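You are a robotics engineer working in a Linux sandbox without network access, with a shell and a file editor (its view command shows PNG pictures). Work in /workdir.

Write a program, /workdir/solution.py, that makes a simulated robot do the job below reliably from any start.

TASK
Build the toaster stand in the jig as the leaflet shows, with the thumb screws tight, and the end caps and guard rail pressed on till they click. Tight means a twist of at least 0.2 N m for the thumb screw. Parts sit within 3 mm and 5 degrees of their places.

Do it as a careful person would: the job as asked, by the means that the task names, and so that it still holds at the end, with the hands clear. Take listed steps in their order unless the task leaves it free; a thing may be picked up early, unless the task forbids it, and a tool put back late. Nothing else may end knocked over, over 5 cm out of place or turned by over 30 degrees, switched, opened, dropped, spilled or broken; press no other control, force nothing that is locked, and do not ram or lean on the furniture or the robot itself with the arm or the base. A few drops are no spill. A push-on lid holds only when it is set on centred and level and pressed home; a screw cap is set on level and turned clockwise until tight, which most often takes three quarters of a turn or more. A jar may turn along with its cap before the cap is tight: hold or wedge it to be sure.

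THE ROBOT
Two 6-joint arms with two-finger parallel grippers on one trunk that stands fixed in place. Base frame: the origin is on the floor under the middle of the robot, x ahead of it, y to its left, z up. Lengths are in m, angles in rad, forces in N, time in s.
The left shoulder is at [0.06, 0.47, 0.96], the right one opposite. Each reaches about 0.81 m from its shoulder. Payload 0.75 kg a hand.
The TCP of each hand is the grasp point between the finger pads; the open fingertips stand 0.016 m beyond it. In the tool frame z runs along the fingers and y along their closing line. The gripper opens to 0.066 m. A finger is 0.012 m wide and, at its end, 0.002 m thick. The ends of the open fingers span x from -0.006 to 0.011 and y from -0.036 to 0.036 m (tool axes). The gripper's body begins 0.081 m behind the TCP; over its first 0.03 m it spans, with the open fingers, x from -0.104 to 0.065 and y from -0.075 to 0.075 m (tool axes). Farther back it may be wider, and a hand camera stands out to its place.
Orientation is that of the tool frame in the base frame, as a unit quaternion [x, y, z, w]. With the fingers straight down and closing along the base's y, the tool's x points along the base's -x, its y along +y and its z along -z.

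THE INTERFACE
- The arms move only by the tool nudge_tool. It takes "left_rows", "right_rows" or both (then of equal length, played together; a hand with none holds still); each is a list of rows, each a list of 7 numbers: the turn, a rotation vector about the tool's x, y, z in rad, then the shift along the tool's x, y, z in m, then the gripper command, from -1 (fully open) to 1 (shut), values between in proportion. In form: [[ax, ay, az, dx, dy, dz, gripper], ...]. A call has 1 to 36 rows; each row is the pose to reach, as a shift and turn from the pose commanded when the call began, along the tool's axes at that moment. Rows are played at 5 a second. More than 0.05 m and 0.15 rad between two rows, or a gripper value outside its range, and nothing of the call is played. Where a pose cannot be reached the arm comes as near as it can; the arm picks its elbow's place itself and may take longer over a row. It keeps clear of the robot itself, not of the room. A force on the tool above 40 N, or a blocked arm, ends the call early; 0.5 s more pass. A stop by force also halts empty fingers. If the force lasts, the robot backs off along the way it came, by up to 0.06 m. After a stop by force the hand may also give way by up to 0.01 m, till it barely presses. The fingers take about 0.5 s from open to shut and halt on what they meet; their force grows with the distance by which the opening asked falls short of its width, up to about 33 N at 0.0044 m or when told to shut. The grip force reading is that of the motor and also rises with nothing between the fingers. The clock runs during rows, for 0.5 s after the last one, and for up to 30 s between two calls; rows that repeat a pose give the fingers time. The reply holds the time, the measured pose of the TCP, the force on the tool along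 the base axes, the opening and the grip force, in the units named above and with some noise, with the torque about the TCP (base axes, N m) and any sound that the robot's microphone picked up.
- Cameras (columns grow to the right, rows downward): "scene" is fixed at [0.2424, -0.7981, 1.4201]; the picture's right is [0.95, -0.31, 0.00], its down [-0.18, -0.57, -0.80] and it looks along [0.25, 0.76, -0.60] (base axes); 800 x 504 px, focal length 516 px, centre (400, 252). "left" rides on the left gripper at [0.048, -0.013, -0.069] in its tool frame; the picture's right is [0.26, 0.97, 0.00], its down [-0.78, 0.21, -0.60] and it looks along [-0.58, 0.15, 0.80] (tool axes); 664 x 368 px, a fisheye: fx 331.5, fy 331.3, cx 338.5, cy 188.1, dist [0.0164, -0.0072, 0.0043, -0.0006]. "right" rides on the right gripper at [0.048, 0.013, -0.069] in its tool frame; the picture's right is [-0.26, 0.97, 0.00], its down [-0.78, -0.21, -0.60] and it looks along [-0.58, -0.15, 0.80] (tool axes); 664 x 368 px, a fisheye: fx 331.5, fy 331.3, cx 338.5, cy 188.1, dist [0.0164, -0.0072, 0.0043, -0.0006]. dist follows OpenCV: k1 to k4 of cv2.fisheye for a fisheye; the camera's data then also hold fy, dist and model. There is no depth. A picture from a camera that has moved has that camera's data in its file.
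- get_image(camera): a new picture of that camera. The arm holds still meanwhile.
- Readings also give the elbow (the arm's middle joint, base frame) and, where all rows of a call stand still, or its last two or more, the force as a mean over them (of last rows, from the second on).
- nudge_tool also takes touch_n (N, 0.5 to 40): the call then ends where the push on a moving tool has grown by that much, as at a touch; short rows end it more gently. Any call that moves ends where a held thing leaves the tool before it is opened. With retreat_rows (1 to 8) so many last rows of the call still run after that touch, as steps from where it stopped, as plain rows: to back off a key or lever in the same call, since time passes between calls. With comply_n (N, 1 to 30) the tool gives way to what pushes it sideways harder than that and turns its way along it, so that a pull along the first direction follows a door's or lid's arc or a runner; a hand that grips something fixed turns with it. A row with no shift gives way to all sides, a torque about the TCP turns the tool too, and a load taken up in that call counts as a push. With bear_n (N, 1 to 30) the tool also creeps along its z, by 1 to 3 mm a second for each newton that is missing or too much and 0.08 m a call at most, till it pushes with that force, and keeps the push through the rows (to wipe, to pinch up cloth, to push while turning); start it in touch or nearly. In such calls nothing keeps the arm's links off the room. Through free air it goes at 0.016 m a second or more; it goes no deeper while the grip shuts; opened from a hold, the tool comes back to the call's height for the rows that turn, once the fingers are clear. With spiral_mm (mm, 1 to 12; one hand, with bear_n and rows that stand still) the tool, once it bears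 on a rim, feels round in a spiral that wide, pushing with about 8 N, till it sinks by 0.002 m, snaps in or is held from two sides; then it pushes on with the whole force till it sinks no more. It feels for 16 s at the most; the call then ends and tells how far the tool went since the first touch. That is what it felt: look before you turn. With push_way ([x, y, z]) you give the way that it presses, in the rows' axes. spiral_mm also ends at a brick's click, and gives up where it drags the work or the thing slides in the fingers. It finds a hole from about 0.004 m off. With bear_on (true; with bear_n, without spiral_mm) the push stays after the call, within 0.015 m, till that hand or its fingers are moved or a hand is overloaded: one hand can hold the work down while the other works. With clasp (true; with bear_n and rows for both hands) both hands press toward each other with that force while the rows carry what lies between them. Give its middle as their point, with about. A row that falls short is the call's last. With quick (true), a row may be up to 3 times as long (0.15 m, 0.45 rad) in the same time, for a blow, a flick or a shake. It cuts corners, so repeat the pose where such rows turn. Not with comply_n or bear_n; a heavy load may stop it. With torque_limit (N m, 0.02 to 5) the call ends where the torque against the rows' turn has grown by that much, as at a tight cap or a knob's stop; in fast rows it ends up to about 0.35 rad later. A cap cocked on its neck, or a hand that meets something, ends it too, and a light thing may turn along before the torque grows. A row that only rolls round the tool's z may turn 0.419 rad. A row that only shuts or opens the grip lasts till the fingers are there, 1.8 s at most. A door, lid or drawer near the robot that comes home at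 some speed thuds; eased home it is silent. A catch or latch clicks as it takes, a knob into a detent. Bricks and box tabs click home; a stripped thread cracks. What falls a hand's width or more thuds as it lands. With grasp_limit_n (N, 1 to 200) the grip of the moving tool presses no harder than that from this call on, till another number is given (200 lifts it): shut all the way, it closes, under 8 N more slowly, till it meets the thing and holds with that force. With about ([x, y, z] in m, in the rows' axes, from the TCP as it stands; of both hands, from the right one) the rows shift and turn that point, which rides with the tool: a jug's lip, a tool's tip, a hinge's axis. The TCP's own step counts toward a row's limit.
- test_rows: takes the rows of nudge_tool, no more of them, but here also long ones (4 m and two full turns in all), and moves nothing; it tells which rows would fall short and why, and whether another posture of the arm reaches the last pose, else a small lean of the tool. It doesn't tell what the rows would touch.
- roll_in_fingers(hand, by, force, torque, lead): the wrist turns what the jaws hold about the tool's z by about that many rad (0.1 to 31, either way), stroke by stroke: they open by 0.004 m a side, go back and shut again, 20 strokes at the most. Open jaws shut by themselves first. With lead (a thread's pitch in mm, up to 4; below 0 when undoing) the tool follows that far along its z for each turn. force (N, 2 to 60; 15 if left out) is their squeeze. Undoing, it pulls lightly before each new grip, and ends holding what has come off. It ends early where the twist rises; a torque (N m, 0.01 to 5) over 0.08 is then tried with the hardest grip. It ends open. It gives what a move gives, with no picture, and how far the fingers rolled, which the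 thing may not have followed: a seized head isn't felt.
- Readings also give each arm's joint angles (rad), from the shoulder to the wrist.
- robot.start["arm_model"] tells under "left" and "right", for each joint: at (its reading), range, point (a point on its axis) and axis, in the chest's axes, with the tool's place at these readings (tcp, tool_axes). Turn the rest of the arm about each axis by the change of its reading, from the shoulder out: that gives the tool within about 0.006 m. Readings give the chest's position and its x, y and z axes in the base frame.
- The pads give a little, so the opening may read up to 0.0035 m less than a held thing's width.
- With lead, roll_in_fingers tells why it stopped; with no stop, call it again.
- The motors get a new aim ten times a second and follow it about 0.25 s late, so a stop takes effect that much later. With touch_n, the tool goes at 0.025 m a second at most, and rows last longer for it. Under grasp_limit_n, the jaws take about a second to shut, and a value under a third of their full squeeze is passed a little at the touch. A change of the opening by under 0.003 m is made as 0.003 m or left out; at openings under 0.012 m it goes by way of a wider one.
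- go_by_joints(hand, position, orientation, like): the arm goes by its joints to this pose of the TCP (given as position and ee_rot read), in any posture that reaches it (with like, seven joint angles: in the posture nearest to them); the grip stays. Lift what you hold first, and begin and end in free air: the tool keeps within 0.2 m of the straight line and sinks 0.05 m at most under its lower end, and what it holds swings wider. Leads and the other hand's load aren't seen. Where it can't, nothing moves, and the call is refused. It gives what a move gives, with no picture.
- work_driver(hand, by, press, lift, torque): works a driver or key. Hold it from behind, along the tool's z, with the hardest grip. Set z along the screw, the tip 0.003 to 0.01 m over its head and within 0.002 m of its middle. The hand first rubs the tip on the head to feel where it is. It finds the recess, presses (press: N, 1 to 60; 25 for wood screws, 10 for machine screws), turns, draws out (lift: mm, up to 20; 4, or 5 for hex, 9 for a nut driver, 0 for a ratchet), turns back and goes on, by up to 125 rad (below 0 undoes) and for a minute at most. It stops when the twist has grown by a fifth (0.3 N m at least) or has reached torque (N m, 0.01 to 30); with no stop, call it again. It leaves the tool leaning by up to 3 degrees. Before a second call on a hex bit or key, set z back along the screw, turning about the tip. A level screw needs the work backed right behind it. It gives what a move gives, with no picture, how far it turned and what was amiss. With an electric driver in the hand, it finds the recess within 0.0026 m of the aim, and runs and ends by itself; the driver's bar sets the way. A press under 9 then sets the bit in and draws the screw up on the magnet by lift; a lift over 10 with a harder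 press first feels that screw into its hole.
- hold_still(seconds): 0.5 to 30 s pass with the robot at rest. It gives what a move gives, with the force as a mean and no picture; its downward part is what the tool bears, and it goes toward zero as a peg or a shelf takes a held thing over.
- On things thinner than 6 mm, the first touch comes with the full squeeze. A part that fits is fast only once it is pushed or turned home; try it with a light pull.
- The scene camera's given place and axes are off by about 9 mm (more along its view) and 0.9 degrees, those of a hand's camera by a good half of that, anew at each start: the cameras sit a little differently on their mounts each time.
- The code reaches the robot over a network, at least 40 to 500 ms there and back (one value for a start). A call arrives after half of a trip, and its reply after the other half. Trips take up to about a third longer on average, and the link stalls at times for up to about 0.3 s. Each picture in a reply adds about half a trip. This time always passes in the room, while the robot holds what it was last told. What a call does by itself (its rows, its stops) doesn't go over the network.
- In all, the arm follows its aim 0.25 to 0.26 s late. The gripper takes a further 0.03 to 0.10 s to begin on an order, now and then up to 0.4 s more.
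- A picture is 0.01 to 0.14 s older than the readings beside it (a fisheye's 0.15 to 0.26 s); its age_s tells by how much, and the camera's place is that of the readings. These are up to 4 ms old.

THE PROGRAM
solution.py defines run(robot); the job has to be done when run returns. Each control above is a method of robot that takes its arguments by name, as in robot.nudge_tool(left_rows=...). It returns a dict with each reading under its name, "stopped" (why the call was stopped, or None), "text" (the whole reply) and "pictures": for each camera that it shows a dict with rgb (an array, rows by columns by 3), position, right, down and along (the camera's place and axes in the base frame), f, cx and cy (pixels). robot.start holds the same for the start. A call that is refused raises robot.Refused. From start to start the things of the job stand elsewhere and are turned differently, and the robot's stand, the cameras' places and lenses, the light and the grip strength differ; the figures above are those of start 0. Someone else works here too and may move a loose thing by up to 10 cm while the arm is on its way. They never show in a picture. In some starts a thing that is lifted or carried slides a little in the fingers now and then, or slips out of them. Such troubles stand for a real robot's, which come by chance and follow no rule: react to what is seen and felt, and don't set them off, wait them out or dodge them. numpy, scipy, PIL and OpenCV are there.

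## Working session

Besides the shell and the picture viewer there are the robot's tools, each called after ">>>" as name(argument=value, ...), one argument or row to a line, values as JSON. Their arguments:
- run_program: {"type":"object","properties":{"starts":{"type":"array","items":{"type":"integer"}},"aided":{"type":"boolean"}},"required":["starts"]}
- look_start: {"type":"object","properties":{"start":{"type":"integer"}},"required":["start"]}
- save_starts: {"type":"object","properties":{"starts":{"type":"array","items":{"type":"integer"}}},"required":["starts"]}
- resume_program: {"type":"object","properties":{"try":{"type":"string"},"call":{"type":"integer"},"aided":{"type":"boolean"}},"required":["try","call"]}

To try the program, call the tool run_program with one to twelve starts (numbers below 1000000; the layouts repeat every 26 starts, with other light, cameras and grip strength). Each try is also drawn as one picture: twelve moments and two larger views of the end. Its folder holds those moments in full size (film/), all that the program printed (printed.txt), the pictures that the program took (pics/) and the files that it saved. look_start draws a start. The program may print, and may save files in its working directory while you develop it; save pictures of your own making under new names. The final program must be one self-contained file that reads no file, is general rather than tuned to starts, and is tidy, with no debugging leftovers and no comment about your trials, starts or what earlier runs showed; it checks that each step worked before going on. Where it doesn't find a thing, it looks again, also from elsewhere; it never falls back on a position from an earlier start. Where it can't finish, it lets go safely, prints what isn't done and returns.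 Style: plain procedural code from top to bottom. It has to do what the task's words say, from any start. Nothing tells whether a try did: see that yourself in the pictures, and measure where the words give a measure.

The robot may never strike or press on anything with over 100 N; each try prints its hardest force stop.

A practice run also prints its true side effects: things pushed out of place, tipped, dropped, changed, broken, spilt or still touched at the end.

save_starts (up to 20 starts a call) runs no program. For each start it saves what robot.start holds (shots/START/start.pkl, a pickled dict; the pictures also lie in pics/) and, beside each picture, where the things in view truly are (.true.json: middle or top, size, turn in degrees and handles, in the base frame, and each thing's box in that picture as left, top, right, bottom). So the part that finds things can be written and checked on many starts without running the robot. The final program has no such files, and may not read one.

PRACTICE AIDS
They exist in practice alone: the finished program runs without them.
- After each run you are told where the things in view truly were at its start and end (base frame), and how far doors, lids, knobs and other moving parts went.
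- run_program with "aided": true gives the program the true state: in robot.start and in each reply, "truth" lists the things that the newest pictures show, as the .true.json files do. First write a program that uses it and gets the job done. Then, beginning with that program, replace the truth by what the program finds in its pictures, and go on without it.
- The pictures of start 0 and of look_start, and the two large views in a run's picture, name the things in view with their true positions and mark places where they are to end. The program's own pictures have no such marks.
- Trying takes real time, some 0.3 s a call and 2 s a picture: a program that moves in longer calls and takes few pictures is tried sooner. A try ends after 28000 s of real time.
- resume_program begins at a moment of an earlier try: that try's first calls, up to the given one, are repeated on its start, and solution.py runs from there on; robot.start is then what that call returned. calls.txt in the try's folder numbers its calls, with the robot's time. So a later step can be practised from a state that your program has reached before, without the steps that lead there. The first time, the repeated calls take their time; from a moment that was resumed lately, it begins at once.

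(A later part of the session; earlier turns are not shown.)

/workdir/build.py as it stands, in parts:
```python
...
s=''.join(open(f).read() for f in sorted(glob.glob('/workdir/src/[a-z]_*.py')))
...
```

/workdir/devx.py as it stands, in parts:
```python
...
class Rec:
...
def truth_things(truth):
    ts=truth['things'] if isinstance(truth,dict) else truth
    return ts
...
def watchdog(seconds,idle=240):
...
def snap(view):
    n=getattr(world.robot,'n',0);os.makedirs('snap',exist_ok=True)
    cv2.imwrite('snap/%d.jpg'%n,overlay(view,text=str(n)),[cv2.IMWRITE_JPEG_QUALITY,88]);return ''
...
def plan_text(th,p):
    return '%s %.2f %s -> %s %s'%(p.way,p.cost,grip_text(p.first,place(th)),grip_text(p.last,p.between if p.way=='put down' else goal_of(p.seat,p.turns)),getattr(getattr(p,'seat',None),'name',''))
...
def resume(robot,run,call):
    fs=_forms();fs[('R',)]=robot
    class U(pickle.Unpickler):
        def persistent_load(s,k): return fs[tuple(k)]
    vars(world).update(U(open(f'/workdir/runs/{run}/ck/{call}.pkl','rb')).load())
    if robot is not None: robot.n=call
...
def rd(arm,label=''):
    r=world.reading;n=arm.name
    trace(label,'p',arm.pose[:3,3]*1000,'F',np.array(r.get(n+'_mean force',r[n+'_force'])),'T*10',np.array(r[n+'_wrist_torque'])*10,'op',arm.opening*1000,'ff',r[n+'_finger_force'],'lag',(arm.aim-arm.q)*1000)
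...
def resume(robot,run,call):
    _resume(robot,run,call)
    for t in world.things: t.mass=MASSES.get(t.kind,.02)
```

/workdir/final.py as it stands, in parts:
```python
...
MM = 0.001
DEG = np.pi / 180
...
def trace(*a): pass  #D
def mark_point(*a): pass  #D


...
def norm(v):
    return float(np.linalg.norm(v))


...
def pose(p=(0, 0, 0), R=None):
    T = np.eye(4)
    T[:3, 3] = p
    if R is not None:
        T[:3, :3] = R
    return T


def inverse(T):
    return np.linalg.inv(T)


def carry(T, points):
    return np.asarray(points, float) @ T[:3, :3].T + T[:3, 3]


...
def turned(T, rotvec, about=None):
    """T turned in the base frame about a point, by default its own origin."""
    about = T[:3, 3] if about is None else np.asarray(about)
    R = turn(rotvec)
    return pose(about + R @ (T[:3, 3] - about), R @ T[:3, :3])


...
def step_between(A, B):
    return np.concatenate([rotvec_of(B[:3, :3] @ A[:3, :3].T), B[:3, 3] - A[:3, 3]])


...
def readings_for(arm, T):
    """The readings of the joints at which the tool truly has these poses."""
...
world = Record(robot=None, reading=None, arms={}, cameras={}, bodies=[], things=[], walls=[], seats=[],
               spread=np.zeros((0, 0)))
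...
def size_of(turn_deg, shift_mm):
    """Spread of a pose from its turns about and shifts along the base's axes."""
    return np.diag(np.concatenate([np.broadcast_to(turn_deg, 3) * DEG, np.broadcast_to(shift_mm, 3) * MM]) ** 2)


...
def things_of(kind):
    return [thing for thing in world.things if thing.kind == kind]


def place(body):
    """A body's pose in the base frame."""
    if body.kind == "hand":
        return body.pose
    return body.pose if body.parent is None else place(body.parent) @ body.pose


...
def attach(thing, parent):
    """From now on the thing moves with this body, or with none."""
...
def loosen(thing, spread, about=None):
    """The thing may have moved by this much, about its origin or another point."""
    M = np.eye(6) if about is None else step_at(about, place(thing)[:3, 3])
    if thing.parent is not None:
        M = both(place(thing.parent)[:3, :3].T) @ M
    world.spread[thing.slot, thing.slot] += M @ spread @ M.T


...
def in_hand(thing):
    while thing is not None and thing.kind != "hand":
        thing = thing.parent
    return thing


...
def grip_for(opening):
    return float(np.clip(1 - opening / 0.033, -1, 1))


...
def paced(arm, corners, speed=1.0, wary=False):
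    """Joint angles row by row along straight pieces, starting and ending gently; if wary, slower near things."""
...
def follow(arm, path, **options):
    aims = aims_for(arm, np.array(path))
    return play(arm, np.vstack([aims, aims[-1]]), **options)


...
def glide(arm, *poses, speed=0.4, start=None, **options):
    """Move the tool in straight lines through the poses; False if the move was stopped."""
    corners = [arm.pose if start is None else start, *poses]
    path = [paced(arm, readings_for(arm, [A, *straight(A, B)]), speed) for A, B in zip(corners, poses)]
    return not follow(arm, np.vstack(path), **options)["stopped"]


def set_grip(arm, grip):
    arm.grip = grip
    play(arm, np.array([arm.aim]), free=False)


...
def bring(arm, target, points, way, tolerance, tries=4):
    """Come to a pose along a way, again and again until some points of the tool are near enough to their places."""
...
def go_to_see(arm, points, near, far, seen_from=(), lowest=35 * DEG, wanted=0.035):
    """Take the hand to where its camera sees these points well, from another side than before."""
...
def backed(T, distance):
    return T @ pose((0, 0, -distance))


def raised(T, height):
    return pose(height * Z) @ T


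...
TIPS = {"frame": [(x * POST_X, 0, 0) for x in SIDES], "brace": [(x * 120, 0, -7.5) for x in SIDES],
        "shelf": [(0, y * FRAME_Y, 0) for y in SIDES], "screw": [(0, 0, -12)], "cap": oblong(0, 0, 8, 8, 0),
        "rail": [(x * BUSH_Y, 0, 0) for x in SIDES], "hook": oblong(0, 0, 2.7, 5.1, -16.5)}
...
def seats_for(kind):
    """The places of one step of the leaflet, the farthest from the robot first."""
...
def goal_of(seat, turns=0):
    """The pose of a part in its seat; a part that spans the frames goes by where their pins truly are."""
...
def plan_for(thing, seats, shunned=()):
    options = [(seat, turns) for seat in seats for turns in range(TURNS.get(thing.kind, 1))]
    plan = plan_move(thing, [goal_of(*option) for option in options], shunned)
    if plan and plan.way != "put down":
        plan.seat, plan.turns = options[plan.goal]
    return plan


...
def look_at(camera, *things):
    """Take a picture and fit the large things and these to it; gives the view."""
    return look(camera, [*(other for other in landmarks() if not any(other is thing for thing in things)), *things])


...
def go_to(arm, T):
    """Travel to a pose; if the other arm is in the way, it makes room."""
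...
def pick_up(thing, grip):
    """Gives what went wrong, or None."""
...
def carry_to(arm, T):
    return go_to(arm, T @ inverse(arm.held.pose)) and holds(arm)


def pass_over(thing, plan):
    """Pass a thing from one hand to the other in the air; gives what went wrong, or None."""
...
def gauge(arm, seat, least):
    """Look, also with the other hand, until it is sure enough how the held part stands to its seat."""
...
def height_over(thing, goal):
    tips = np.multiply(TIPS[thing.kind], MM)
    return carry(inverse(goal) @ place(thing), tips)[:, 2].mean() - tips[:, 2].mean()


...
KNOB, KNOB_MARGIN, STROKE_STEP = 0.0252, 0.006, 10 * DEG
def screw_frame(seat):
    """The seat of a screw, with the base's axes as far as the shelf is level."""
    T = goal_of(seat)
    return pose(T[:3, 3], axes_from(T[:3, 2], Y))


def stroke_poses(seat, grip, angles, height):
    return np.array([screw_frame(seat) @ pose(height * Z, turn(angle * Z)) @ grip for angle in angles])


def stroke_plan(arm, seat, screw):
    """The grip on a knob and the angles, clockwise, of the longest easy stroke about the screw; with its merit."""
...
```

```bash
cd /workdir && cat src/l_hands.py devx.py lg.py build.py
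```

```text
# ---------------------------------------------------------------- taking and leaving

def landmarks():
    return [thing for thing in world.things if thing.kind not in SMALL and not in_hand(thing)]


def look_at(camera, *things):
    """Take a picture and fit the large things and these to it; gives the view."""
    return look(camera, [*(other for other in landmarks() if not any(other is thing for thing in things)), *things])


def shows(view, thing, least_fit=0.55):
    fit, count = view.fits[thing.name]
    return fit >= least_fit and count >= 12


def doubt_between(thing, other, points):
    """How unsure the places of some of a thing's points are, sideways, as seen from another body."""
    T, rates = place(thing), rates_between(thing, other)
    sideways = [(step_at(T[:3, 3], point) @ rates)[3:5] for point in carry(T, points)]
    return max(np.sqrt(np.linalg.eigvalsh(J @ world.spread @ J.T)[-1]) for J in sideways)


def unsettle(thing, turn_deg, shift_mm):
    """A thing at rest may have been pushed about a little."""
    loosen(thing, size_of((0.15 * turn_deg, 0.15 * turn_deg, turn_deg), (shift_mm, shift_mm, 0.15 * shift_mm)),
           middle_of(thing.form, place(thing)))


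def let_slip(thing, turn_deg, shift_mm):
    """A held thing may have turned about the closing line and slid between the pads."""
    tool = place(thing.parent)
    spread = size_of((0.4 * turn_deg, turn_deg, 0.4 * turn_deg), (shift_mm, 0.3 * shift_mm, shift_mm))
    loosen(thing, both(tool[:3, :3]) @ spread @ both(tool[:3, :3]).T, carry(tool, (0.003, 0, 0.006)))


def let_droop(thing, angle, doubt_deg):
    """A heavy thing has sunk about the fingertips by about this angle."""
    tool = place(thing.parent)
    tips = carry(tool, (0.003, 0, 0.01))
    axis = np.append(unit(np.cross(tips - carry(place(thing), thing.form.centre), Z)), np.zeros(3))
    thing.pose = inverse(tool) @ turned(place(thing), angle * axis[:3], tips)
    loosen(thing, np.outer(axis, axis) * (doubt_deg * DEG) ** 2, tips)


def clear_away(arm):
    """Get an idle arm out of the way."""
    if not arm.held:
        park(arm)


def go_to(arm, T):
    """Travel to a pose; if the other arm is in the way, it makes room."""
    q = readings_for(arm, T)
    if leeway(q) < -0.05:
        return False
    other = other_arm(arm)
    if not other.held and ball_gap(arm_balls(arm, true_links(arm, q), 0.05), arm_balls(other, true_links(other), 0.05)) < FAR:
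        park(other)
    if travel(arm, q, ((0.025, 400), (0.013, 1200))):
        return True
    clear_away(other)
    return travel(arm, q, ((0.013, 1200), (0.008, 2400)))


def holds(arm):
    return 0.6 * arm.width - 1.2 * MM < arm.opening < 1.45 * arm.width + 4 * MM


def close_on(thing, grip):
    """Go for a thing and shut the fingers on it; gives what went wrong, or None."""
    arm, pads = grip.arm, [(0.003, 0, 0.008)]
    arm.grip = grip_for(grip.width + 2 * grip.margin)
    if not go_to(arm, backed(place(thing) @ grip.tool, BACK_OFF)):
        return "no way there"
    if in_hand(thing):
        let_slip(thing, 1.5, 1.5)
    else:
        unsettle(thing, 1.5 if thing.kind in SMALL else 0.4, 1.5)
    view = look_at(arm.name, thing)
    trace("pre-grasp", thing.name, view.fits[thing.name], snap(view))  #D
    if not shows(view, thing) and view.fits[thing.name][1] >= 12:
        return "not there"
    for back, tolerance in ((0.02, 1.5 * MM), (0, 1.2 * MM)):
        target = backed(place(thing) @ grip.tool, back)
        if not bring(arm, target, pads, target[:3, 2], tolerance, 3):
            break
        if back:
            view = look_at(arm.name, thing)
            trace("near", view.fits[thing.name], snap(view))  #D
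    else:
        set_grip(arm, 1.0)
        arm.width, arm.grip_cost = grip.width, grip.cost
        trace("shut", arm.opening / MM, "of", grip.width / MM)  #D
        if holds(arm):
            return None
    let_go(arm, grip.width + 2 * grip.margin)
    return "missed"


def note_held(arm, thing, grip):
    """The fingers have drawn the thing between them."""
    attach(thing, arm)
    arm.held, wanted = thing, inverse(grip.tool)
    let_slip(thing, 1.5, 1)
    pad = np.array([0.003, 0, 0.006])
    step = step_at(thing.pose[:3, 3], pad) @ step_between(thing.pose, wanted)
    rates = np.zeros((3, len(world.spread)))
    rates[:, thing.slot] = step_at(thing.pose[:3, 3], pad)[[0, 2, 4]]
    world.spread[thing.slot, thing.slot] += np.diag([step[0], 0, step[2], 0, step[4], 0]) ** 2
    learn(rates, step[[0, 2, 4]], np.diag([1.5 * DEG, 1.5 * DEG, 0.5 * MM]) ** 2)


def let_go(arm, opening, parent=None, spread=None):
    """Open the fingers and back off along them."""
    thing = arm.held
    if thing:
        attach(thing, parent)
        loosen(thing, size_of(1.5, 1.5) if spread is None else spread, middle_of(thing.form, place(thing)))
    arm.held = None
    set_grip(arm, grip_for(opening))
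    glide(arm, backed(arm.pose, BACK_OFF))


def way_out(thing):
    """The first shift that lifts a thing most freely from among the others."""
    ways = [Z] + [unit((np.cos(a), np.sin(a), rise)) for rise in (2, 0.8) for a in np.arange(8) * np.pi / 4]
    arm, placed = in_hand(thing), obstacles([thing])
    balls = np.vstack([placed_balls(place(thing), thing.form.balls), placed_balls(arm.pose, hand_balls(arm, arm.opening))])
    before = room_gap(balls[:, None], placed)
    steps = np.linspace(0.15, 1, 7) * PICK_LIFTS[thing.kind]
    rubbing = [np.maximum(np.minimum(before, 2 * MM) - room_gap((balls + np.append(way, 0) * steps[:, None, None])[:, :, None], placed),
                          0).max(1).sum() + 0.01 * (1 - way[2]) for way in ways]
    return ways[int(np.argmin(rubbing))] * PICK_LIFTS[thing.kind] if thing.kind in ("hook", "screw") else Z * PICK_LIFTS[thing.kind]


def slide_nearer(arm):
    """Draw the held thing along its tray till the elbow is bent enough to lift it."""
    thing, wanted = arm.held, least_bend(arm.held.mass) + 0.1
    middle, placed = middle_of(thing.form, place(thing)), obstacles([thing, *things_of("shelf tray")])
    steps = np.vstack([np.zeros(3), RANDOM.uniform((-0.11, -0.04, -0.35), (0, 0.04, 0.35), (500, 3))])
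    tools = np.array([[shifted(turned(arm.pose, yaw * Z, middle), (x, y, -0.002)) for x, y, yaw in share * steps] for share in (0.5, 1)])
    balls = np.concatenate([placed_balls(tools, hand_balls(arm, arm.opening)), placed_balls(tools @ thing.pose, thing.form.balls)], -2)
    q = readings_for(arm, tools[-1])
    merit = np.minimum(q[:, 2], wanted) - np.linalg.norm(steps * (1, 1, 0.2), axis=1) - ramp(leeway(q), 0.15, 0)
    merit -= ramp(room_gap(balls, placed).min(0), 0.014, 0.006)
    trace("slide", steps[merit.argmax()] * 1000, arm.q[2], q[merit.argmax(), 2])  #D
    if arm.q[2] < wanted:
        thing.mass = 0.0
        glide(arm, tools[-1, merit.argmax()], speed=0.2, free=False)
        thing.mass = MASSES[thing.kind]
        rd(arm, "slid")  #D


def see_held(arm):
    """Find how the held thing sits in the fingers."""
    for turn_deg, shift_mm in ((1.5, 1.5), (6, 5)):
        let_slip(arm.held, turn_deg, shift_mm)
        view = look_at(arm.name, arm.held)
        trace("held", view.fits[arm.held.name], in_hand_text(arm), snap(view))  #D
        if shows(view, arm.held) or view.fits[arm.held.name][1] < 12:
            return True
    return False


def pick_up(thing, grip):
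    """Gives what went wrong, or None."""
    arm = grip.arm
    trouble = close_on(thing, grip)
    if trouble:
        return trouble
    thing.home = place(thing)
    note_held(arm, thing, grip)
    if thing.kind == "shelf":
        slide_nearer(arm)
    glide(arm, shifted(arm.pose, way_out(thing)), speed=0.25)
    if thing.kind == "shelf":
        let_droop(thing, 2 * DEG, 2)
    trace("lifted", arm.opening / MM, "miss", arm.miss * 1000)  #D
    for other in world.things:
        if not other.done and other is not thing and norm(middle_of(other.form, place(other)) - thing.home[:3, 3]) < 0.2:
            unsettle(other, 0.3, 0.7)
    if not holds(arm):
        let_go(arm, grip.width + 2 * grip.margin)
        return "lost"
    see_held(arm)
    return None


def carry_to(arm, T):
    return go_to(arm, T @ inverse(arm.held.pose)) and holds(arm)


def pass_over(thing, plan):
    """Pass a thing from one hand to the other in the air; gives what went wrong, or None."""
    giver, taker = plan.first.arm, plan.last.arm
    if not carry_to(giver, plan.between):
        return "no way there"
    see_held(giver)
    if thing.kind == "shelf":
        let_droop(thing, 0, 2)
        if go_to_see(taker, carry(place(thing), [plan.last.tool[:3, 3], thing.form.centre]), 0.18, 0.3, lowest=10 * DEG):
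            view = look_at(taker.name, thing)
            trace("observer", view.fits[thing.name], in_hand_text(giver), snap(view))  #D
    grip = Record(**{**vars(plan.last), "margin": MARGINS[thing.kind in SMALL]})
    trouble = close_on(thing, grip)
    if trouble:
        return trouble
    giver.held = None
    set_grip(giver, grip_for(giver.width + 2 * grip.margin))
    note_held(taker, thing, grip)
    glide(giver, backed(giver.pose, BACK_OFF))
    park(giver)
    see_held(taker)
    return None


def put_down(arm, T, margin):
    """Leave the held thing at rest in a pose; gives what went wrong, or None."""
    thing = arm.held
    if not carry_to(arm, raised(T, 0.03)):
        return "no way there"
    see_held(arm)
    bring(arm, raised(T, 0.008) @ inverse(thing.pose), thing.pose[None, :3, 3], -Z, 2 * MM, 2)
    glide(arm, raised(T, -0.001) @ inverse(thing.pose), free=False)
    let_go(arm, arm.width + 2 * margin, spread=size_of(4, 2))
    return None


# ---------------------------------------------------------------- fitting a part into its seat

def gauge(arm, seat, least):
    """Look, also with the other hand, until it is sure enough how the held part stands to its seat."""
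    thing, other, eyes = arm.held, other_arm(arm), []
    tips = np.multiply(TIPS[thing.kind], MM)
    see_held(arm)
    for count in range(3):
        trace("doubt", doubt_between(thing, seat.base, tips) / MM)  #D
        if count >= least and doubt_between(thing, seat.base, tips) < 0.6 * MM:
            break
        points = np.vstack([carry(place(thing), tips), carry(raised(goal_of(seat), DEPTHS[thing.kind]), tips)])
        near, far = (0.1, 0.22) if thing.kind in SMALL else (0.2, 0.38)
        if go_to_see(other, points, near, far, eyes, 10 * DEG):
            view = look_at(other.name, thing)
            trace("observer", view.fits[thing.name], view.fits[seat.base.name], in_hand_text(arm), snap(view))  #D
            eyes.append(view.pose[:3, 3])


def height_over(thing, goal):
    tips = np.multiply(TIPS[thing.kind], MM)
    return carry(inverse(goal) @ place(thing), tips)[:, 2].mean() - tips[:, 2].mean()


def wiggle(arm, target, radius, twist=0.0):
    """Go round a pose in a widening and narrowing spiral."""
    size = np.sin(np.linspace(0.25, 1, 24) * np.pi)
    around = np.arange(24) * np.pi / 4
    poses = [turned(shifted(target, radius * s * np.array([np.cos(a), np.sin(a), 0])), twist * s * np.sin(0.6 * a) * Z)
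             for s, a in zip(size, around)]
    follow(arm, readings_for(arm, poses), free=False)


def sink(arm, seat, turns):
    """Lower the held part into its seat; False if it stays on top."""
    thing, depth = arm.held, DEPTHS[seat.kind]
    goal = goal_of(seat, turns)
    tips = carry(thing.pose, np.multiply(TIPS[thing.kind], MM))

    def tool_at(height):
        return raised(goal, height) @ inverse(thing.pose)

    bring(arm, tool_at(depth + 0.004), tips, -Z, 0.9 * MM, 5)
    height = depth + 0.004
    while height > SUNK[seat.kind]:
        lower = max(height - (0.01 if height > depth else 0.008), SUNK[seat.kind])
        glide(arm, tool_at(lower), start=tool_at(height), speed=0.15, free=False)
        height = lower
        trace("sink", height / MM, "is", height_over(thing, goal) / MM, off_target(arm, tool_at(height), tips, -Z)[0] / MM, arm.opening / MM)  #D
        for radius in (2.5 * MM, 4.5 * MM, None):
            if height_over(thing, goal) < max(height, 0) + 3 * MM:
                break
            if radius is None:
                return False
            wiggle(arm, tool_at(height), radius, 0.3 * radius / max(np.ptp(tips, axis=0).max() / 2, 0.02))
            trace("wiggled", height_over(thing, goal) / MM)  #D
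    return True


SUNK = {"frame": -0.003, "brace": -0.003, "shelf": -0.003, "screw": 0.003, "cap": 0.002, "rail": 0.002, "hook": -0.002}


def mount(plan):
    """Bring the held part into its seat and leave it there; gives what went wrong, or None."""
    arm, seat = plan.last.arm, plan.seat
    thing, hover = arm.held, DEPTHS[seat.kind] + 0.012
    if not carry_to(arm, raised(goal_of(seat, plan.turns), hover)):
        return "no way there"
    mark_point("hover")  #D
    for attempt in range(4):
        gauge(arm, seat, 1 if attempt or thing.kind not in SMALL else 0)
        if sink(arm, seat, plan.turns):
            break
        glide(arm, raised(goal_of(seat, plan.turns), hover) @ inverse(thing.pose), free=False)
        if not holds(arm):
            return "lost"
    else:
        return "stuck"
    glide(arm, arm.pose, free=False)
    let_go(arm, arm.width + 2 * plan.last.margin, seat.base)
    view = look_at(arm.name, thing)
    trace("left", view.fits[thing.name], step_between(goal_of(seat, plan.turns), place(thing)) * np.repeat([1 / DEG, 1 / MM], 3), snap(view))  #D
    seat.thing, thing.done = thing, True
    return None
# dev helpers, exec'd after final.py
import pickle,time,sys,json
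np.set_printoptions(precision=3,suppress=True,linewidth=200)
class Rec:
    def __init__(s,robot,out='calls.pkl'):
        s.r=robot;s.start=robot.start;s.Refused=robot.Refused;s.f=open(out,'wb');s.n=0;s.truth=robot.start.get('truth');s.put(('start',{},dict(robot.start)))
    def put(s,x): pickle.dump(x,s.f);s.f.flush()
    def __getattr__(s,k):
        def f(**kw):
            s.n+=1;Rec.beat=time.time()
            r=getattr(s.r,k)(**kw);s.put((k,kw,dict(r)));s.last=r;Rec.beat=time.time()
            if r.get('stopped') or 'heard' in r.get('text',''): trace('!!',k,r.get('stopped'),[l for l in r['text'].split('\n') if 'heard' in l])
            if r.get('truth'): s.truth=r['truth']
            return r
        return f
def load_calls(run):
    f=open(run if run.endswith('pkl') else f'/workdir/runs/{run}/calls.pkl','rb');out=[]
    while True:
        try: out.append(pickle.load(f))
        except EOFError: return out
def notes(r): return [l for l in r['text'].split('\n') if not any(k in l for k in('_position','_ee_rot','force:','_torque','_opening','angles','_elbow','chest','time:','allow'))]
def rz(a): return turn(Z*a*DEG)
def tool(az=0,tilt=0,roll=0): return rz(az)@turn(-Y*tilt*DEG)@np.diag([-1.,1,-1])@rz(-roll)
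def truth_things(truth):
    ts=truth['things'] if isinstance(truth,dict) else truth
    return ts
def shots_truth(s):
    out={}
    for c in ('scene','left','right'):
        for t in json.load(open(f'/workdir/shots/{s%26}/pics/000_{c}.true.json'))['things']: out[(t['name'],tuple(t['centre']))]=t
    return sorted(out.values(),key=lambda t:(t['name'],t['centre'][1]))
def init_truth(ts,small=True):
    sp=size_of((.05,.05,.5),(.5,.5,.2));tr=size_of((.05,.05,1),(3,3,.1))
    by=lambda n:[t for t in ts if t['name']==n]
    t=by('assembly jig')[0];jig=add_thing('jig',pose((*t['centre'][:2],.74),rz(t['yaw']%180-90)),size_of((.01,.01,.3),(.3,.3,.05)))
    fs=sorted(by('side frame'),key=lambda t:-t['centre'][1])
    add_thing('frame tray',pose((*fs[0]['centre'][:2],.74),rz(fs[0]['yaw']-90)),tr)
    for t in fs: add_thing('frame',pose((*t['centre'][:2],.7484),rz(t['yaw']-90))@pose((0,-.009,0)),size_of(.5,(.5,.5,.2)))
    for t in by('cross brace'): add_thing('brace',pose(t['centre'],rz(t['yaw'])),size_of((.3,.3+t['tilt'],.5),.5))
    t=by('steel shelf')[0];add_thing('shelf tray',pose((*t['centre'][:2],.74),rz(t['yaw'])),tr)
    add_thing('shelf',pose((*t['centre'][:2],.7605),rz(t['yaw']+90))@pose((.0065,0,0)),sp)
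    for t in by('guard rail'): add_thing('rail',pose((*t['centre'][:2],.7485),rz(t['yaw'])),size_of(1,.5))
    c=by('end cap')+by('thumb screw')
    tray=add_thing('small tray',jig.pose@pose((-.242,0,0)),size_of((.05,.05,3),(10,15,.1)))
    if small:
        for t in by('utensil hook'):
            if t['tilt']<5: add_thing('hook',pose(t['centre'],rz(t['yaw']+90))@pose((.014,0,.015)),size_of(2,1))
        for t in by('thumb screw'):
            if t['tilt']<5: add_thing('screw',pose(t['centre'])@pose((0,0,-.0075)),size_of(1,1))
        for t in by('end cap'):
            if t['tilt']<5: add_thing('cap',pose(t['centre'],rz(t['yaw']+90))@pose((0,0,-.0095)),size_of(1,1))
    world.walls=[(shape([box(300,0,140,260,0,330,'plain')]),jig.pose.copy())]
def overlay(view,things=None,sc=1.4,hands=False,text=''):
    im=np.ascontiguousarray((255*(view.rgb[:,:,::-1]/255.)**.7).astype(np.uint8));im=cv2.resize(im,None,fx=sc,fy=sc,interpolation=cv2.INTER_CUBIC)
    hul=thing_hulls()
    L=[outline(view,t.form,place(t),hul,view.hulls,5) for t in (things or world.things)]
    if view.camera in world.arms: L+=[outline(view,FINGER_LINES[s],finger_place(world.arms[view.camera],s),spacing=6) for s in SIDES]
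    for l in L:
        for u,r in zip(l.pixels,l.rim): cv2.circle(im,(int((u[0]+.5)*sc*4-2),int((u[1]+.5)*sc*4-2)),3,(0,255,0) if r else (0,0,255),-1,cv2.LINE_AA,2)
    if hands:
        for a in world.arms.values():
            if a.name!=view.camera:
                for b in arm_balls(a,true_links(a),a.opening):
                    u=pixels_of(view,b[:3]);d=b[:3]-view.pose[:3,3]
                    if d@view.pose[:3,2]>.02: cv2.circle(im,(int(u[0]*sc),int(u[1]*sc)),int(b[3]/norm(d)*view.focal[0]*sc),(255,128,0),1,cv2.LINE_AA)
    cv2.putText(im,text,(5,20),0,.6,(255,0,255),2)
    return im
def sheet(ims,out='/workdir/v/c.png',cols=2):
    ims=[cv2.resize(i,(int(ims[0].shape[0]*i.shape[1]/i.shape[0]),ims[0].shape[0])) if i.shape!=ims[0].shape else i for i in ims];w=max(i.shape[1] for i in ims)
    ims=[np.pad(i,((0,0),(0,w-i.shape[1]),(0,0))) for i in ims]
    while len(ims)%cols: ims.append(ims[0]*0)
    cv2.imwrite(out,np.vstack([np.hstack(ims[i:i+cols]) for i in range(0,len(ims),cols)]))
def errs(a):
    e=a.errors;return f'off {e[:6]/DEG} give {e[6:12]/DEG} shift {e[12:15]/MM} drift {e[15:18]/DEG} {e[18:]/MM}'
def which_start():
    import os,re
    return int(re.search(r'start(\d+)',os.getcwd()).group(1))

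def watchdog(seconds,idle=240):
    import threading,faulthandler
    t0=time.time()
    def w():
        while True:
            time.sleep(2)
            if time.time()-t0>seconds or time.time()-Rec.beat>idle:
                print('WATCHDOG',time.time()-t0,flush=True);faulthandler.dump_traceback(file=sys.__stderr__);os._exit(3)
    Rec.beat=time.time();threading.Thread(target=w,daemon=True).start()

# ---- logging, snapshots, checkpoints
import os
def _f(x):
    if isinstance(x,(float,np.floating)): return '%.2f'%x if abs(x)<10 else '%.1f'%x
    if isinstance(x,np.ndarray): return '['+' '.join('%.1f'%v for v in x.ravel())+']'
    if isinstance(x,(tuple,list)): return '('+' '.join(map(_f,x))+')'
    return str(x)
T0=time.time();LOG=None
def trace(*a):
    global LOG
    if LOG is None: LOG=open('log.txt','w')
    r=world.robot;LOG.write('%d %.0f/%.0f %s\n'%(getattr(r,'n',0),time.time()-T0,time.process_time(),' '.join(map(_f,a))));LOG.flush()
def snap(view):
    n=getattr(world.robot,'n',0);os.makedirs('snap',exist_ok=True)
    cv2.imwrite('snap/%d.jpg'%n,overlay(view,text=str(n)),[cv2.IMWRITE_JPEG_QUALITY,88]);return ''
def in_hand_text(arm):
    t=arm.held;G=inverse(t.pose)
    if not hasattr(t,'G0') or t.G0[0] is not arm: t.G0=(arm,t.pose.copy())
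    s=step_at(t.G0[1][:3,3],np.array([.003,0,.006]))@step_between(t.G0[1],t.pose);return _f(np.r_[s[:3]/DEG,s[3:]/MM])+' op %.1f'%(arm.opening/MM)
def grip_text(g,P):
    T=P@g.tool;z=T[:3,2];return '%s t%.0f az%.0f m%.0f %s'%(g.arm.name[0],np.arccos(-z[2])/DEG,np.arctan2(z[1],z[0])/DEG,g.margin/MM,np.round(g.tool[:3,3]/MM).astype(int))
def plan_text(th,p):
    return '%s %.2f %s -> %s %s'%(p.way,p.cost,grip_text(p.first,place(th)),grip_text(p.last,p.between if p.way=='put down' else goal_of(p.seat,p.turns)),getattr(getattr(p,'seat',None),'name',''))
def _forms(): return {**{('F',k):v for k,v in FORMS.items()},('R',):world.robot}
def mark_point(label=''):
    r=world.robot
    if not isinstance(r,Rec): return
    ids={id(v):k for k,v in _forms().items()}
    class P(pickle.Pickler):
        def persistent_id(s,o): return ids.get(id(o))
    os.makedirs('ck',exist_ok=True);rd=world.reading;world.reading={k:v for k,v in rd.items() if k!='pictures'}
    with open('ck/%d.pkl'%r.n,'wb') as f: P(f).dump(vars(world))
    trace('CK',label)
def resume(robot,run,call):
    fs=_forms();fs[('R',)]=robot
    class U(pickle.Unpickler):
        def persistent_load(s,k): return fs[tuple(k)]
    vars(world).update(U(open(f'/workdir/runs/{run}/ck/{call}.pkl','rb')).load())
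    if robot is not None: robot.n=call
def DEBUG(kind,e,good): trace('find',kind,'*' if good else '-',middle_of(FORMS[kind],e.pose)*1000,'tilt',np.arccos(e.pose[2,2])/DEG,'fit',e.fit)

def rd(arm,label=''):
    r=world.reading;n=arm.name
    trace(label,'p',arm.pose[:3,3]*1000,'F',np.array(r.get(n+'_mean force',r[n+'_force'])),'T*10',np.array(r[n+'_wrist_torque'])*10,'op',arm.opening*1000,'ff',r[n+'_finger_force'],'lag',(arm.aim-arm.q)*1000)
_resume=resume
def resume(robot,run,call):
    _resume(robot,run,call)
    for t in world.things: t.mass=MASSES.get(t.kind,.02)
# lg.py RUN n1 n2 ... : sheet of snaps
import sys,cv2,numpy as np
ims=[cv2.imread(f'/workdir/runs/{sys.argv[1]}/snap/{n}.jpg') for n in sys.argv[2:]]
ims=[cv2.resize(i,(930,515)) for i in ims if i is not None]
if len(ims)>6: ims=[cv2.resize(i,(640,354),interpolation=cv2.INTER_AREA) for i in ims]
c=2 if len(ims)<=6 else 3
while len(ims)%c: ims.append(ims[0]*0)
cv2.imwrite('/workdir/v/c.png',np.vstack([np.hstack(ims[i:i+c]) for i in range(0,len(ims),c)]))
import glob,sys
s=''.join(open(f).read() for f in sorted(glob.glob('/workdir/src/[a-z]_*.py')))
open('/workdir/final.py','w').write(s)
open('/workdir/clean.py','w').write(''.join(l for l in s.splitlines(True) if not l.rstrip().endswith('#D')))
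```

```bash
cd /workdir && python build.py && cat > solution.py <<'EOF'
exec(open('/workdir/final.py').read());exec(open('/workdir/devx.py').read())
def run(robot):
    watchdog(900);robot=Rec(robot);resume(robot,'024_start10',203)
    if not any(s.kind=='screw' for s in world.seats): world.seats+=seats_for('screw')
    seat=[s for s in world.seats if s.kind=='screw'][0]
    for _ in range(4):
        held=[a.held for a in world.arms.values() if a.held]
        plans=[(plan_for(e,[seat]),e) for e in held or things_of('screw')]
        plan,thing=min([p for p in plans if p[0]],key=lambda p:p[0].cost)
        trace('PLAN',thing.name,plan_text(thing,plan))
        if not in_hand(thing): trace(pick_up(thing,plan.first))
        elif plan.way=='hand over': trace(pass_over(thing,plan))
        else: break
    arm=plan.last.arm
    carry_to(arm,raised(goal_of(seat,plan.turns),0.024))
    gauge(arm,seat,0)
    world.plan=plan
    mark_point('hover')
    goal=goal_of(seat,plan.turns);tips=carry(thing.pose,np.multiply(TIPS['screw'],MM))
    tool_at=lambda h:raised(goal,h)@inverse(thing.pose)
    bring(arm,tool_at(0.016),tips,-Z,0.9*MM,5)
    h=0.016
    for k in range(9):
        glide(arm,tool_at(h-0.002),start=tool_at(h),speed=0.15,free=False);h-=0.002
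        rd(arm,'h %.0f is %.1f'%(h*1000,height_over(thing,goal)*1000))
        if height_over(thing,goal)>h+0.004: break
    v=look_at(arm.name,thing);trace(v.fits[thing.name],height_over(thing,goal)*1000,snap(v))
    mark_point('down')
EOF
```

```text
(no output)
```

>>> resume_program(
  try="024_start10",
  call=203,
)

```text
start 10: the program ran to its end; ended at 519 s after 21 calls; force stops 0; side effects: ts screw2 is still touched; picture: runs/025_start10/film.png
truly, at the start (base frame, m): assembly jig middle [0.553, -0.24, 0.764], turned -90.0 degrees; side frame middle [0.468, -0.61, 0.851], turned 90.0 degrees; side frame middle [0.468, -0.675, 0.851], turned 90.0 degrees; cross brace middle [0.468, -0.468, 0.764], turned 0.0 degrees; cross brace middle [0.468, -0.512, 0.764], turned 0.0 degrees; cross brace middle [0.468, -0.556, 0.764], turned 0.0 degrees; steel shelf middle [0.473, 0.072, 0.77], turned 0.0 degrees; utensil hook middle [0.359, -0.227, 0.754], turned 81.0 degrees; utensil hook middle [0.368, -0.19, 0.784], turned -92.0 degrees; utensil hook middle [0.373, -0.102, 0.754], turned 161.0 degrees; utensil hook middle [0.368, -0.29, 0.784], turned -90.0 degrees; utensil hook middle [0.373, -0.403, 0.754], turned 101.0 degrees; guard rail middle [0.473, 0.215, 0.781], turned 0.0 degrees; thumb screw middle [0.308, -0.053, 0.749], turned 61.0 degrees; end cap middle [0.311, -0.272, 0.758], turned -90.0 degrees; thumb screw middle [0.285, -0.13, 0.758], turned -128.0 degrees
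truly, at the end (base frame, m): assembly jig middle [0.553, -0.24, 0.764], turned -90.0 degrees; side frame middle [0.553, -0.11, 0.854], turned -90.0 degrees; side frame middle [0.553, -0.37, 0.854], turned 90.0 degrees; cross brace middle [0.494, -0.239, 0.809], turned 90.0 degrees; cross brace middle [0.614, -0.239, 0.809], turned 90.0 degrees; cross brace middle [0.554, -0.24, 0.809], turned 90.0 degrees; steel shelf middle [0.547, -0.24, 0.931], turned -90.0 degrees; utensil hook middle [0.359, -0.227, 0.754], turned 81.0 degrees; utensil hook middle [0.368, -0.19, 0.784], turned -92.0 degrees; utensil hook middle [0.373, -0.102, 0.754], turned 162.0 degrees; utensil hook middle [0.368, -0.29, 0.784], turned -90.0 degrees; utensil hook middle [0.373, -0.403, 0.754], turned 101.0 degrees; guard rail middle [0.473, 0.215, 0.781], turned 0.0 degrees; thumb screw middle [0.308, -0.053, 0.749], turned 61.0 degrees; end cap middle [0.311, -0.272, 0.758], turned -90.0 degrees; thumb screw middle [0.285, -0.13, 0.758], turned -128.0 degrees
```

```bash
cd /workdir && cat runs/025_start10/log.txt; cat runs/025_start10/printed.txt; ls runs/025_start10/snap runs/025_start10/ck
```

```text
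203 98/5 PLAN screw 1 direct 0.65 r t20 az147 m9 [-1  0 28] -> r t20 az60 m9 [-1  0 28] back right thumb screw
206 108/5 pre-grasp screw 1 (0.85 27) 
207 109/5 bring 0.75 0.47
208 110/5 near (0.86 90) 
209 111/5 bring 0.30 -0.09
210 113/5 shut 24.0 of 25.2
211 116/5 lifted 24.0 miss [-0.1 4.5 -1.0 -1.6 2.3 1.3]
212 117/6 held (0.81 94) [0.0 0.0 0.0 0.0 0.0 0.0] op 24.0 
212 117/6 None
212 117/6 PLAN screw 1 direct 0.53 r t18 az151 m5 [-1  0 27] -> r t20 az58 m9 [-1  0 27] back right thumb screw
214 123/6 held (0.83 42) [0.1 -0.4 -0.2 -0.3 -0.3 0.5] op 24.0 
214 123/6 doubt 0.69
214 123/6 doubt 0.69
214 123/6 doubt 0.69
214 123/6 CK hover
215 124/6 bring 1.04 0.69
216 125/6 bring 0.51 -0.94
217 126/6 h 14 is 12.5 p [600.8 -375.2 966.3] F [17.2 0.2 2.1] T*10 [-1.4 3.5 0.9] op 24.0 ff 32.8 lag [1.4 -24.1 -7.3 4.3 6.4 -3.1]
218 127/6 h 12 is 11.1 p [600.7 -374.9 964.9] F [14.0 0.4 2.1] T*10 [-1.1 3.5 1.6] op 24.0 ff 32.6 lag [-3.2 -22.4 -7.0 4.6 6.3 -0.7]
219 129/6 h 10 is 9.3 p [600.5 -375.1 963.2] F [-0.6 -0.2 1.9] T*10 [-1.7 0.2 -0.4] op 24.0 ff 33.1 lag [-2.8 -9.2 -3.0 5.1 0.7 -5.8]
220 130/6 h 8 is 6.6 p [599.8 -374.8 960.5] F [6.4 1.2 -0.8] T*10 [-0.9 0.9 0.5] op 24.0 ff 32.7 lag [-2.4 -22.2 -6.9 1.6 1.2 0.0]
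221 132/6 h 6 is 6.6 p [600.6 -375.6 960.4] F [0.4 1.5 -1.5] T*10 [-0.8 -3.2 -0.9] op 24.0 ff 33.2 lag [-2.4 -20.0 -3.1 6.3 0.8 -3.7]
222 134/6 h 4 is 6.5 p [600.7 -375.6 960.4] F [3.8 0.2 6.9] T*10 [-1.5 2.7 1.1] op 24.0 ff 32.5 lag [-0.3 -3.3 -0.2 0.4 -2.7 -2.7]
223 136/6 h 2 is 6.4 p [601.0 -375.6 960.2] F [7.1 -1.1 11.7] T*10 [-2.5 5.0 1.1] op 24.0 ff 33.1 lag [3.7 -2.3 4.3 1.0 -6.6 -4.5]
224 137/6 (0.89 109) 6.67 
224 137/6 CK down
runs/025_start10/ck:
214.pkl
224.pkl

runs/025_start10/snap:
206.jpg
208.jpg
212.jpg
214.jpg
224.jpg
```

View /workdir/runs/025_start10/snap/224.jpg

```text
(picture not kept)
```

```bash
cd /workdir && cat > solution.py <<'EOF'
exec(open('/workdir/final.py').read());exec(open('/workdir/devx.py').read())
def tru(robot,p):
    ts=[t for t in truth_things(robot.truth or []) if t['name']=='thumb screw' and norm(np.array(t['centre'])-p)<0.03]
    return [(t['centre'],t.get('yaw'),t.get('tilt')) for t in ts]
def run(robot):
    watchdog(900);robot=Rec(robot);resume(robot,'025_start10',224)
    plan=world.plan;arm=plan.last.arm;thing=arm.held;seat=plan.seat;S=screw_frame(seat)
    h=height_over(thing,goal_of(seat,plan.turns))
    base=raised(arm.pose,-0.003)
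    for k in range(1,4):
        poses=[turned(base,-a*DEG*Z,S[:3,3]) for a in np.arange(30*(k-1)+5,30*k+1,5)]
        r=follow(arm,readings_for(arm,poses),free=False)
        rd(arm,'turn %d is %.1f'%(30*k,height_over(thing,goal_of(seat,plan.turns))*1000))
    attach(thing,seat.base);arm.held=None;loosen(thing,size_of(2,1.5))
    set_grip(arm,grip_for(KNOB+2*KNOB_MARGIN))
    v=look_at(arm.name,thing);trace(v.fits[thing.name],height_over(thing,goal_of(seat))*1000,snap(v),str(tru(robot,S[:3,3])))
    merit,grip,angles=stroke_plan(arm,seat,thing)
    trace('stroke',merit,angles[[0,-1]]/DEG,np.arccos(-grip[2,2])/DEG)
    glide(arm,backed(arm.pose,0.04))
    h=height_over(thing,goal_of(seat))
    go_to(arm,backed(stroke_poses(seat,grip,angles,h)[0],0.04))
    for k in range(10):
        P=stroke_poses(seat,grip,angles,h)
        bring(arm,P[0],[(0.003,0,0.008)],P[0][:3,2],1.2*MM,3)
        set_grip(arm,1.0);rd(arm,'shut')
        r=follow(arm,paced(arm,readings_for(arm,raised(P,-0.0015))),free=False)
        rd(arm,'turned dz %.1f lag %.1f'%((arm.pose[2,3]-P[-1][2,3])*1000,step_between(P[-1],arm.pose)[2]/DEG))
        set_grip(arm,grip_for(KNOB+2*KNOB_MARGIN));rd(arm,'open')
        loosen(thing,size_of(1,1))
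        v=look_at(arm.name,thing);h=height_over(thing,goal_of(seat));trace(v.fits[thing.name],h*1000,snap(v),str(tru(robot,S[:3,3])))
        mark_point('stroke')
        follow(arm,paced(arm,readings_for(arm,stroke_poses(seat,grip,angles,h)[::-1])))
EOF
```

```text
(no output)
```

>>> resume_program(
  try="025_start10",
  call=224,
  aided=true,
)

```text
start 10: the program ran to its end; ended at 783 s after 89 calls; force stops 0; side effects: none; picture: runs/026_start10/film.png
truly, at the start (base frame, m): assembly jig middle [0.553, -0.24, 0.764], turned -90.0 degrees; side frame middle [0.468, -0.61, 0.851], turned 90.0 degrees; side frame middle [0.468, -0.675, 0.851], turned 90.0 degrees; cross brace middle [0.468, -0.468, 0.764], turned 0.0 degrees; cross brace middle [0.468, -0.512, 0.764], turned 0.0 degrees; cross brace middle [0.468, -0.556, 0.764], turned 0.0 degrees; steel shelf middle [0.473, 0.072, 0.77], turned 0.0 degrees; utensil hook middle [0.359, -0.227, 0.754], turned 81.0 degrees; utensil hook middle [0.368, -0.19, 0.784], turned -92.0 degrees; utensil hook middle [0.373, -0.102, 0.754], turned 161.0 degrees; utensil hook middle [0.368, -0.29, 0.784], turned -90.0 degrees; utensil hook middle [0.373, -0.403, 0.754], turned 101.0 degrees; guard rail middle [0.473, 0.215, 0.781], turned 0.0 degrees; thumb screw middle [0.308, -0.053, 0.749], turned 61.0 degrees; end cap middle [0.311, -0.272, 0.758], turned -90.0 degrees; thumb screw middle [0.285, -0.13, 0.758], turned -128.0 degrees
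truly, at the end (base frame, m): assembly jig middle [0.553, -0.24, 0.764], turned -90.0 degrees; side frame middle [0.553, -0.11, 0.854], turned -90.0 degrees; side frame middle [0.553, -0.37, 0.854], turned 90.0 degrees; cross brace middle [0.494, -0.24, 0.809], turned 90.0 degrees; cross brace middle [0.614, -0.24, 0.809], turned 90.0 degrees; cross brace middle [0.554, -0.24, 0.809], turned 90.0 degrees; steel shelf middle [0.547, -0.241, 0.931], turned -90.0 degrees; utensil hook middle [0.359, -0.227, 0.754], turned 81.0 degrees; utensil hook middle [0.368, -0.19, 0.784], turned -92.0 degrees; utensil hook middle [0.373, -0.102, 0.754], turned 162.0 degrees; utensil hook middle [0.368, -0.29, 0.784], turned -90.0 degrees; utensil hook middle [0.373, -0.403, 0.754], turned 101.0 degrees; guard rail middle [0.473, 0.215, 0.781], turned 0.0 degrees; thumb screw middle [0.308, -0.053, 0.749], turned 61.0 degrees; end cap middle [0.311, -0.272, 0.758], turned -90.0 degrees; thumb screw middle [0.285, -0.13, 0.758], turned -128.0 degrees
```

```bash
cd /workdir && cat runs/026_start10/log.txt; cat runs/026_start10/printed.txt
```

```text
225 44/1 turn 30 is 5.1 p [602.0 -375.5 958.8] F [18.5 1.7 1.6] T*10 [2.7 5.6 0.8] op 24.0 ff 33.3 lag [-0.3 -31.2 -0.9 1.5 -3.8 -6.2]
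226 49/1 turn 60 is 4.8 p [602.4 -376.7 958.5] F [-14.6 -1.8 -3.3] T*10 [3.1 -3.8 0.1] op 24.0 ff 33.8 lag [2.2 -7.1 -8.7 -4.1 -1.3 4.8]
227 54/1 turn 90 is 4.9 p [602.1 -377.9 958.6] F [-13.2 -3.8 -2.6] T*10 [1.1 -1.8 1.2] op 24.0 ff 32.9 lag [2.9 -0.1 -22.2 -2.2 15.3 10.5]
229 57/1 (0.82 76) 5.10  []
229 57/1 stroke 0.75 [-330.0 -550.0] 10.00
232 68/1 bring 0.76 -0.02
233 70/1 shut p [599.5 -375.7 960.0] F [-19.3 -1.6 -1.5] T*10 [0.8 -2.9 -0.5] op 24.0 ff 32.8 lag [2.5 -0.9 -24.1 0.0 10.1 -2.6]
235 91/1 turned dz -0.8 lag 0.2 p [600.6 -378.5 959.3] F [-22.3 -4.3 0.6] T*10 [-0.7 -3.8 0.6] op 24.0 ff 33.1 lag [-0.7 -4.4 -14.9 -0.1 5.0 6.8]
236 93/1 open p [600.7 -378.4 959.1] F [-23.8 -5.0 -5.7] T*10 [0.5 -2.9 0.4] op 37.0 ff 0.00 lag [-0.8 -6.7 -11.3 0.2 2.7 1.6]
237 94/1 (0.79 64) 4.57  []
237 94/1 CK stroke
240 101/1 bring 0.60 -0.20
241 102/1 shut p [600.2 -375.0 959.1] F [30.9 2.3 4.8] T*10 [0.4 4.8 0.7] op 24.0 ff 33.6 lag [2.2 -29.9 -14.2 -0.7 5.5 -2.8]
243 120/1 turned dz -0.8 lag -0.5 p [600.9 -378.2 958.5] F [-26.1 -4.7 -1.1] T*10 [-1.0 -7.1 0.4] op 24.0 ff 32.6 lag [-1.6 -10.4 -3.9 1.7 -3.7 -4.6]
244 121/1 open p [600.9 -378.2 958.5] F [-23.8 -4.6 -5.0] T*10 [0.5 -1.5 0.3] op 37.0 ff 0.10 lag [-1.6 -11.4 -1.9 1.7 -5.0 -4.5]
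245 122/2 (0.84 58) 4.22  []
245 122/2 CK stroke
248 129/2 bring 0.58 0.30
249 131/2 shut p [600.2 -374.9 958.6] F [19.0 1.5 1.3] T*10 [0.7 -2.2 0.0] op 23.8 ff 33.4 lag [0.7 -34.9 -4.0 1.5 -2.1 -3.4]
251 148/2 turned dz -0.8 lag 0.0 p [600.8 -378.0 958.0] F [-25.3 -4.5 -0.6] T*10 [-0.9 -6.5 0.4] op 23.8 ff 32.8 lag [-2.3 -4.4 -15.3 1.4 4.6 2.6]
252 149/2 open p [600.6 -378.1 957.4] F [0.3 0.1 2.0] T*10 [-0.9 3.0 -0.1] op 36.9 ff 0.00 lag [-2.2 -4.1 -18.0 1.7 5.5 -3.7]
253 150/2 (0.85 40) 4.15  []
253 150/2 CK stroke
256 158/2 bring 0.71 -0.02
257 159/2 shut p [600.3 -375.0 958.7] F [13.5 0.9 1.1] T*10 [1.1 -3.6 -0.6] op 24.0 ff 32.7 lag [1.3 -35.6 -2.6 -0.0 -3.4 -3.1]
259 175/2 turned dz -0.8 lag 0.1 p [600.6 -377.6 957.9] F [-23.7 -5.8 0.8] T*10 [-0.4 -4.9 0.4] op 24.0 ff 32.6 lag [-3.5 -2.3 -19.2 2.5 6.6 2.6]
260 177/2 open p [600.9 -377.0 957.9] F [-24.0 -4.8 -5.6] T*10 [-0.7 -2.0 0.4] op 37.0 ff 0.10 lag [-3.1 -16.2 6.9 -0.6 -12.2 -0.3]
261 178/2 (0.81 73) 3.96  []
261 178/2 CK stroke
264 185/2 bring 0.95 0.64
265 187/2 shut p [600.4 -375.1 957.9] F [31.3 2.4 4.3] T*10 [1.3 4.0 0.7] op 23.8 ff 33.1 lag [1.4 -32.5 -9.3 2.7 0.4 0.6]
267 207/2 turned dz -1.3 lag -0.2 p [600.8 -378.1 957.3] F [-26.1 -4.5 0.6] T*10 [-0.6 -6.7 0.8] op 23.8 ff 33.1 lag [-2.1 -4.2 -17.0 1.5 5.3 -1.8]
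268 209/2 open p [600.5 -378.4 955.6] F [-0.3 0.1 1.4] T*10 [-0.1 3.2 0.1] op 36.7 ff 0.10 lag [-1.3 -3.9 -23.2 0.3 8.5 -1.6]
269 210/2 (0.82 23) 3.97  []
269 210/2 CK stroke
272 216/2 bring 0.40 -0.05
273 218/2 shut p [600.0 -374.6 958.7] F [22.9 2.1 2.8] T*10 [0.1 4.3 1.0] op 24.1 ff 32.6 lag [0.9 -34.3 -5.3 0.5 -1.0 -3.2]
275 235/2 turned dz -0.5 lag -0.1 p [600.8 -378.6 958.1] F [0.5 0.2 4.0] T*10 [-0.3 1.3 0.3] op 24.1 ff 33.1 lag [-1.3 -7.6 -8.1 1.7 -3.0 3.3]
276 237/2 open p [600.8 -378.6 958.1] F [-14.1 -2.4 -1.6] T*10 [0.1 -1.3 0.2] op 37.0 ff 0.10 lag [-1.3 -7.9 -7.7 1.7 -3.0 3.4]
277 238/3 (0.82 55) 3.02  []
277 238/3 CK stroke
280 245/3 bring 0.85 -2.86
281 247/3 bring 0.31 2.09
282 248/3 bring 0.54 0.01
283 250/3 shut p [600.0 -374.6 957.9] F [29.6 2.3 4.8] T*10 [0.3 5.3 0.7] op 24.0 ff 33.1 lag [1.8 -28.7 -15.4 0.2 5.3 0.5]
285 271/3 turned dz -0.4 lag -0.3 p [600.8 -377.9 957.4] F [-26.9 -5.3 -0.5] T*10 [-0.7 -6.3 0.1] op 24.0 ff 33.0 lag [-2.2 -10.0 -3.2 1.3 -6.4 -0.3]
286 273/3 open p [600.8 -377.9 957.5] F [-22.8 -4.7 -4.8] T*10 [0.3 -1.0 0.4] op 37.0 ff 0.10 lag [-2.2 -10.0 -3.0 1.3 -6.4 -0.3]
287 274/3 (0.81 39) 2.90  []
287 274/3 CK stroke
290 281/3 bring 0.93 0.64
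291 282/3 shut p [600.5 -375.4 957.2] F [12.6 1.0 0.8] T*10 [1.4 -3.8 -0.6] op 24.0 ff 33.1 lag [2.0 -35.3 -3.6 0.3 -2.0 -1.6]
293 303/3 turned dz -1.4 lag -0.2 p [601.0 -377.0 956.3] F [-26.8 -4.5 0.2] T*10 [-0.7 -6.4 1.0] op 24.0 ff 32.8 lag [-3.0 -13.9 0.8 -0.6 -7.5 0.1]
294 305/3 open p [601.2 -377.0 956.3] F [-19.2 -3.8 -4.6] T*10 [1.0 -1.6 0.1] op 37.0 ff 0.00 lag [-2.8 -14.7 2.1 -0.5 -8.0 0.3]
295 306/3 (0.86 38) 2.53  []
295 306/3 CK stroke
298 314/3 bring 0.43 -1.59
299 315/3 shut p [600.8 -375.1 959.0] F [24.9 2.2 3.6] T*10 [0.8 -0.5 -0.1] op 23.8 ff 32.6 lag [1.5 -36.7 1.8 1.3 -5.9 -1.5]
301 335/3 turned dz 0.7 lag 0.6 p [600.8 -377.5 958.1] F [-22.5 -4.9 -0.5] T*10 [-0.4 -1.8 0.5] op 23.8 ff 32.9 lag [-2.0 7.5 -31.4 -1.2 16.5 10.7]
302 337/3 open p [600.3 -377.2 955.8] F [-19.8 -4.2 -4.0] T*10 [-1.0 0.2 -0.3] op 36.7 ff 0.10 lag [-1.6 -6.6 -13.3 -4.1 -0.3 -3.6]
303 338/3 (0.88 40) 1.79  []
303 338/3 CK stroke
306 346/3 bring 0.77 0.46
307 348/3 shut p [600.5 -374.9 956.3] F [21.1 2.0 1.1] T*10 [0.5 -2.4 -0.4] op 24.1 ff 32.6 lag [1.4 -35.9 -2.5 0.4 -3.6 -1.6]
309 368/4 turned dz -1.0 lag 2.6 p [601.4 -371.2 955.7] F [-21.1 -4.3 -1.1] T*10 [0.1 -4.5 3.3] op 23.8 ff 33.4 lag [-12.4 -8.7 -6.8 -3.0 5.2 38.1]
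310 370/4 open p [601.1 -377.1 955.2] F [-9.1 -1.8 -1.0] T*10 [-0.6 3.5 -0.5] op 36.9 ff 0.10 lag [-2.1 -14.8 2.4 -2.5 -8.6 -1.5]
311 371/4 (0.84 34) 1.94  []
311 371/4 CK stroke
```

```bash
cd /workdir && cat > solution.py <<'EOF'
exec(open('/workdir/final.py').read());exec(open('/workdir/devx.py').read())
def run(robot):
    watchdog(900);robot=Rec(robot);resume(robot,'026_start10',311)
    plan=world.plan;arm=plan.last.arm;seat=plan.seat;S=screw_frame(seat);thing=things_of('screw')[0]
    merit,grip,angles=stroke_plan(arm,seat,thing)
    h=height_over(thing,goal_of(seat))
    P=stroke_poses(seat,grip,angles,h)
    follow(arm,paced(arm,readings_for(arm,P[::-1][:12])))
    a0=angles[-12]
    def steps(label,n,d,a0):
        for k in range(1,n+1):
            T=stroke_poses(seat,grip,[a0-k*d*DEG],h)
            r=follow(arm,readings_for(arm,T),free=False)
            rd(arm,'%s %d lag %.1f'%(label,k*d,step_between(T[0],arm.pose)[2]/DEG))
    steps('open',4,4,a0)
    set_grip(arm,1.0)
    steps('shut',12,4,a0-16*DEG)
    set_grip(arm,grip_for(KNOB+2*KNOB_MARGIN));rd(arm,'open')
    v=look_at(arm.name,thing);h=height_over(thing,goal_of(seat));trace(v.fits[thing.name],h*1000,snap(v))
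    print(robot.last['text'])
    glide(arm,backed(arm.pose,0.04))
    for _ in range(2):
        go_to_see(arm,place(thing)[:3,3],0.1,0.15,lowest=10*DEG)
        v=look_at(arm.name,thing);h=height_over(thing,goal_of(seat));trace(v.fits[thing.name],h*1000,snap(v))
    print([t for t in truth_things(robot.truth)])
EOF
```

```text
(no output)
```

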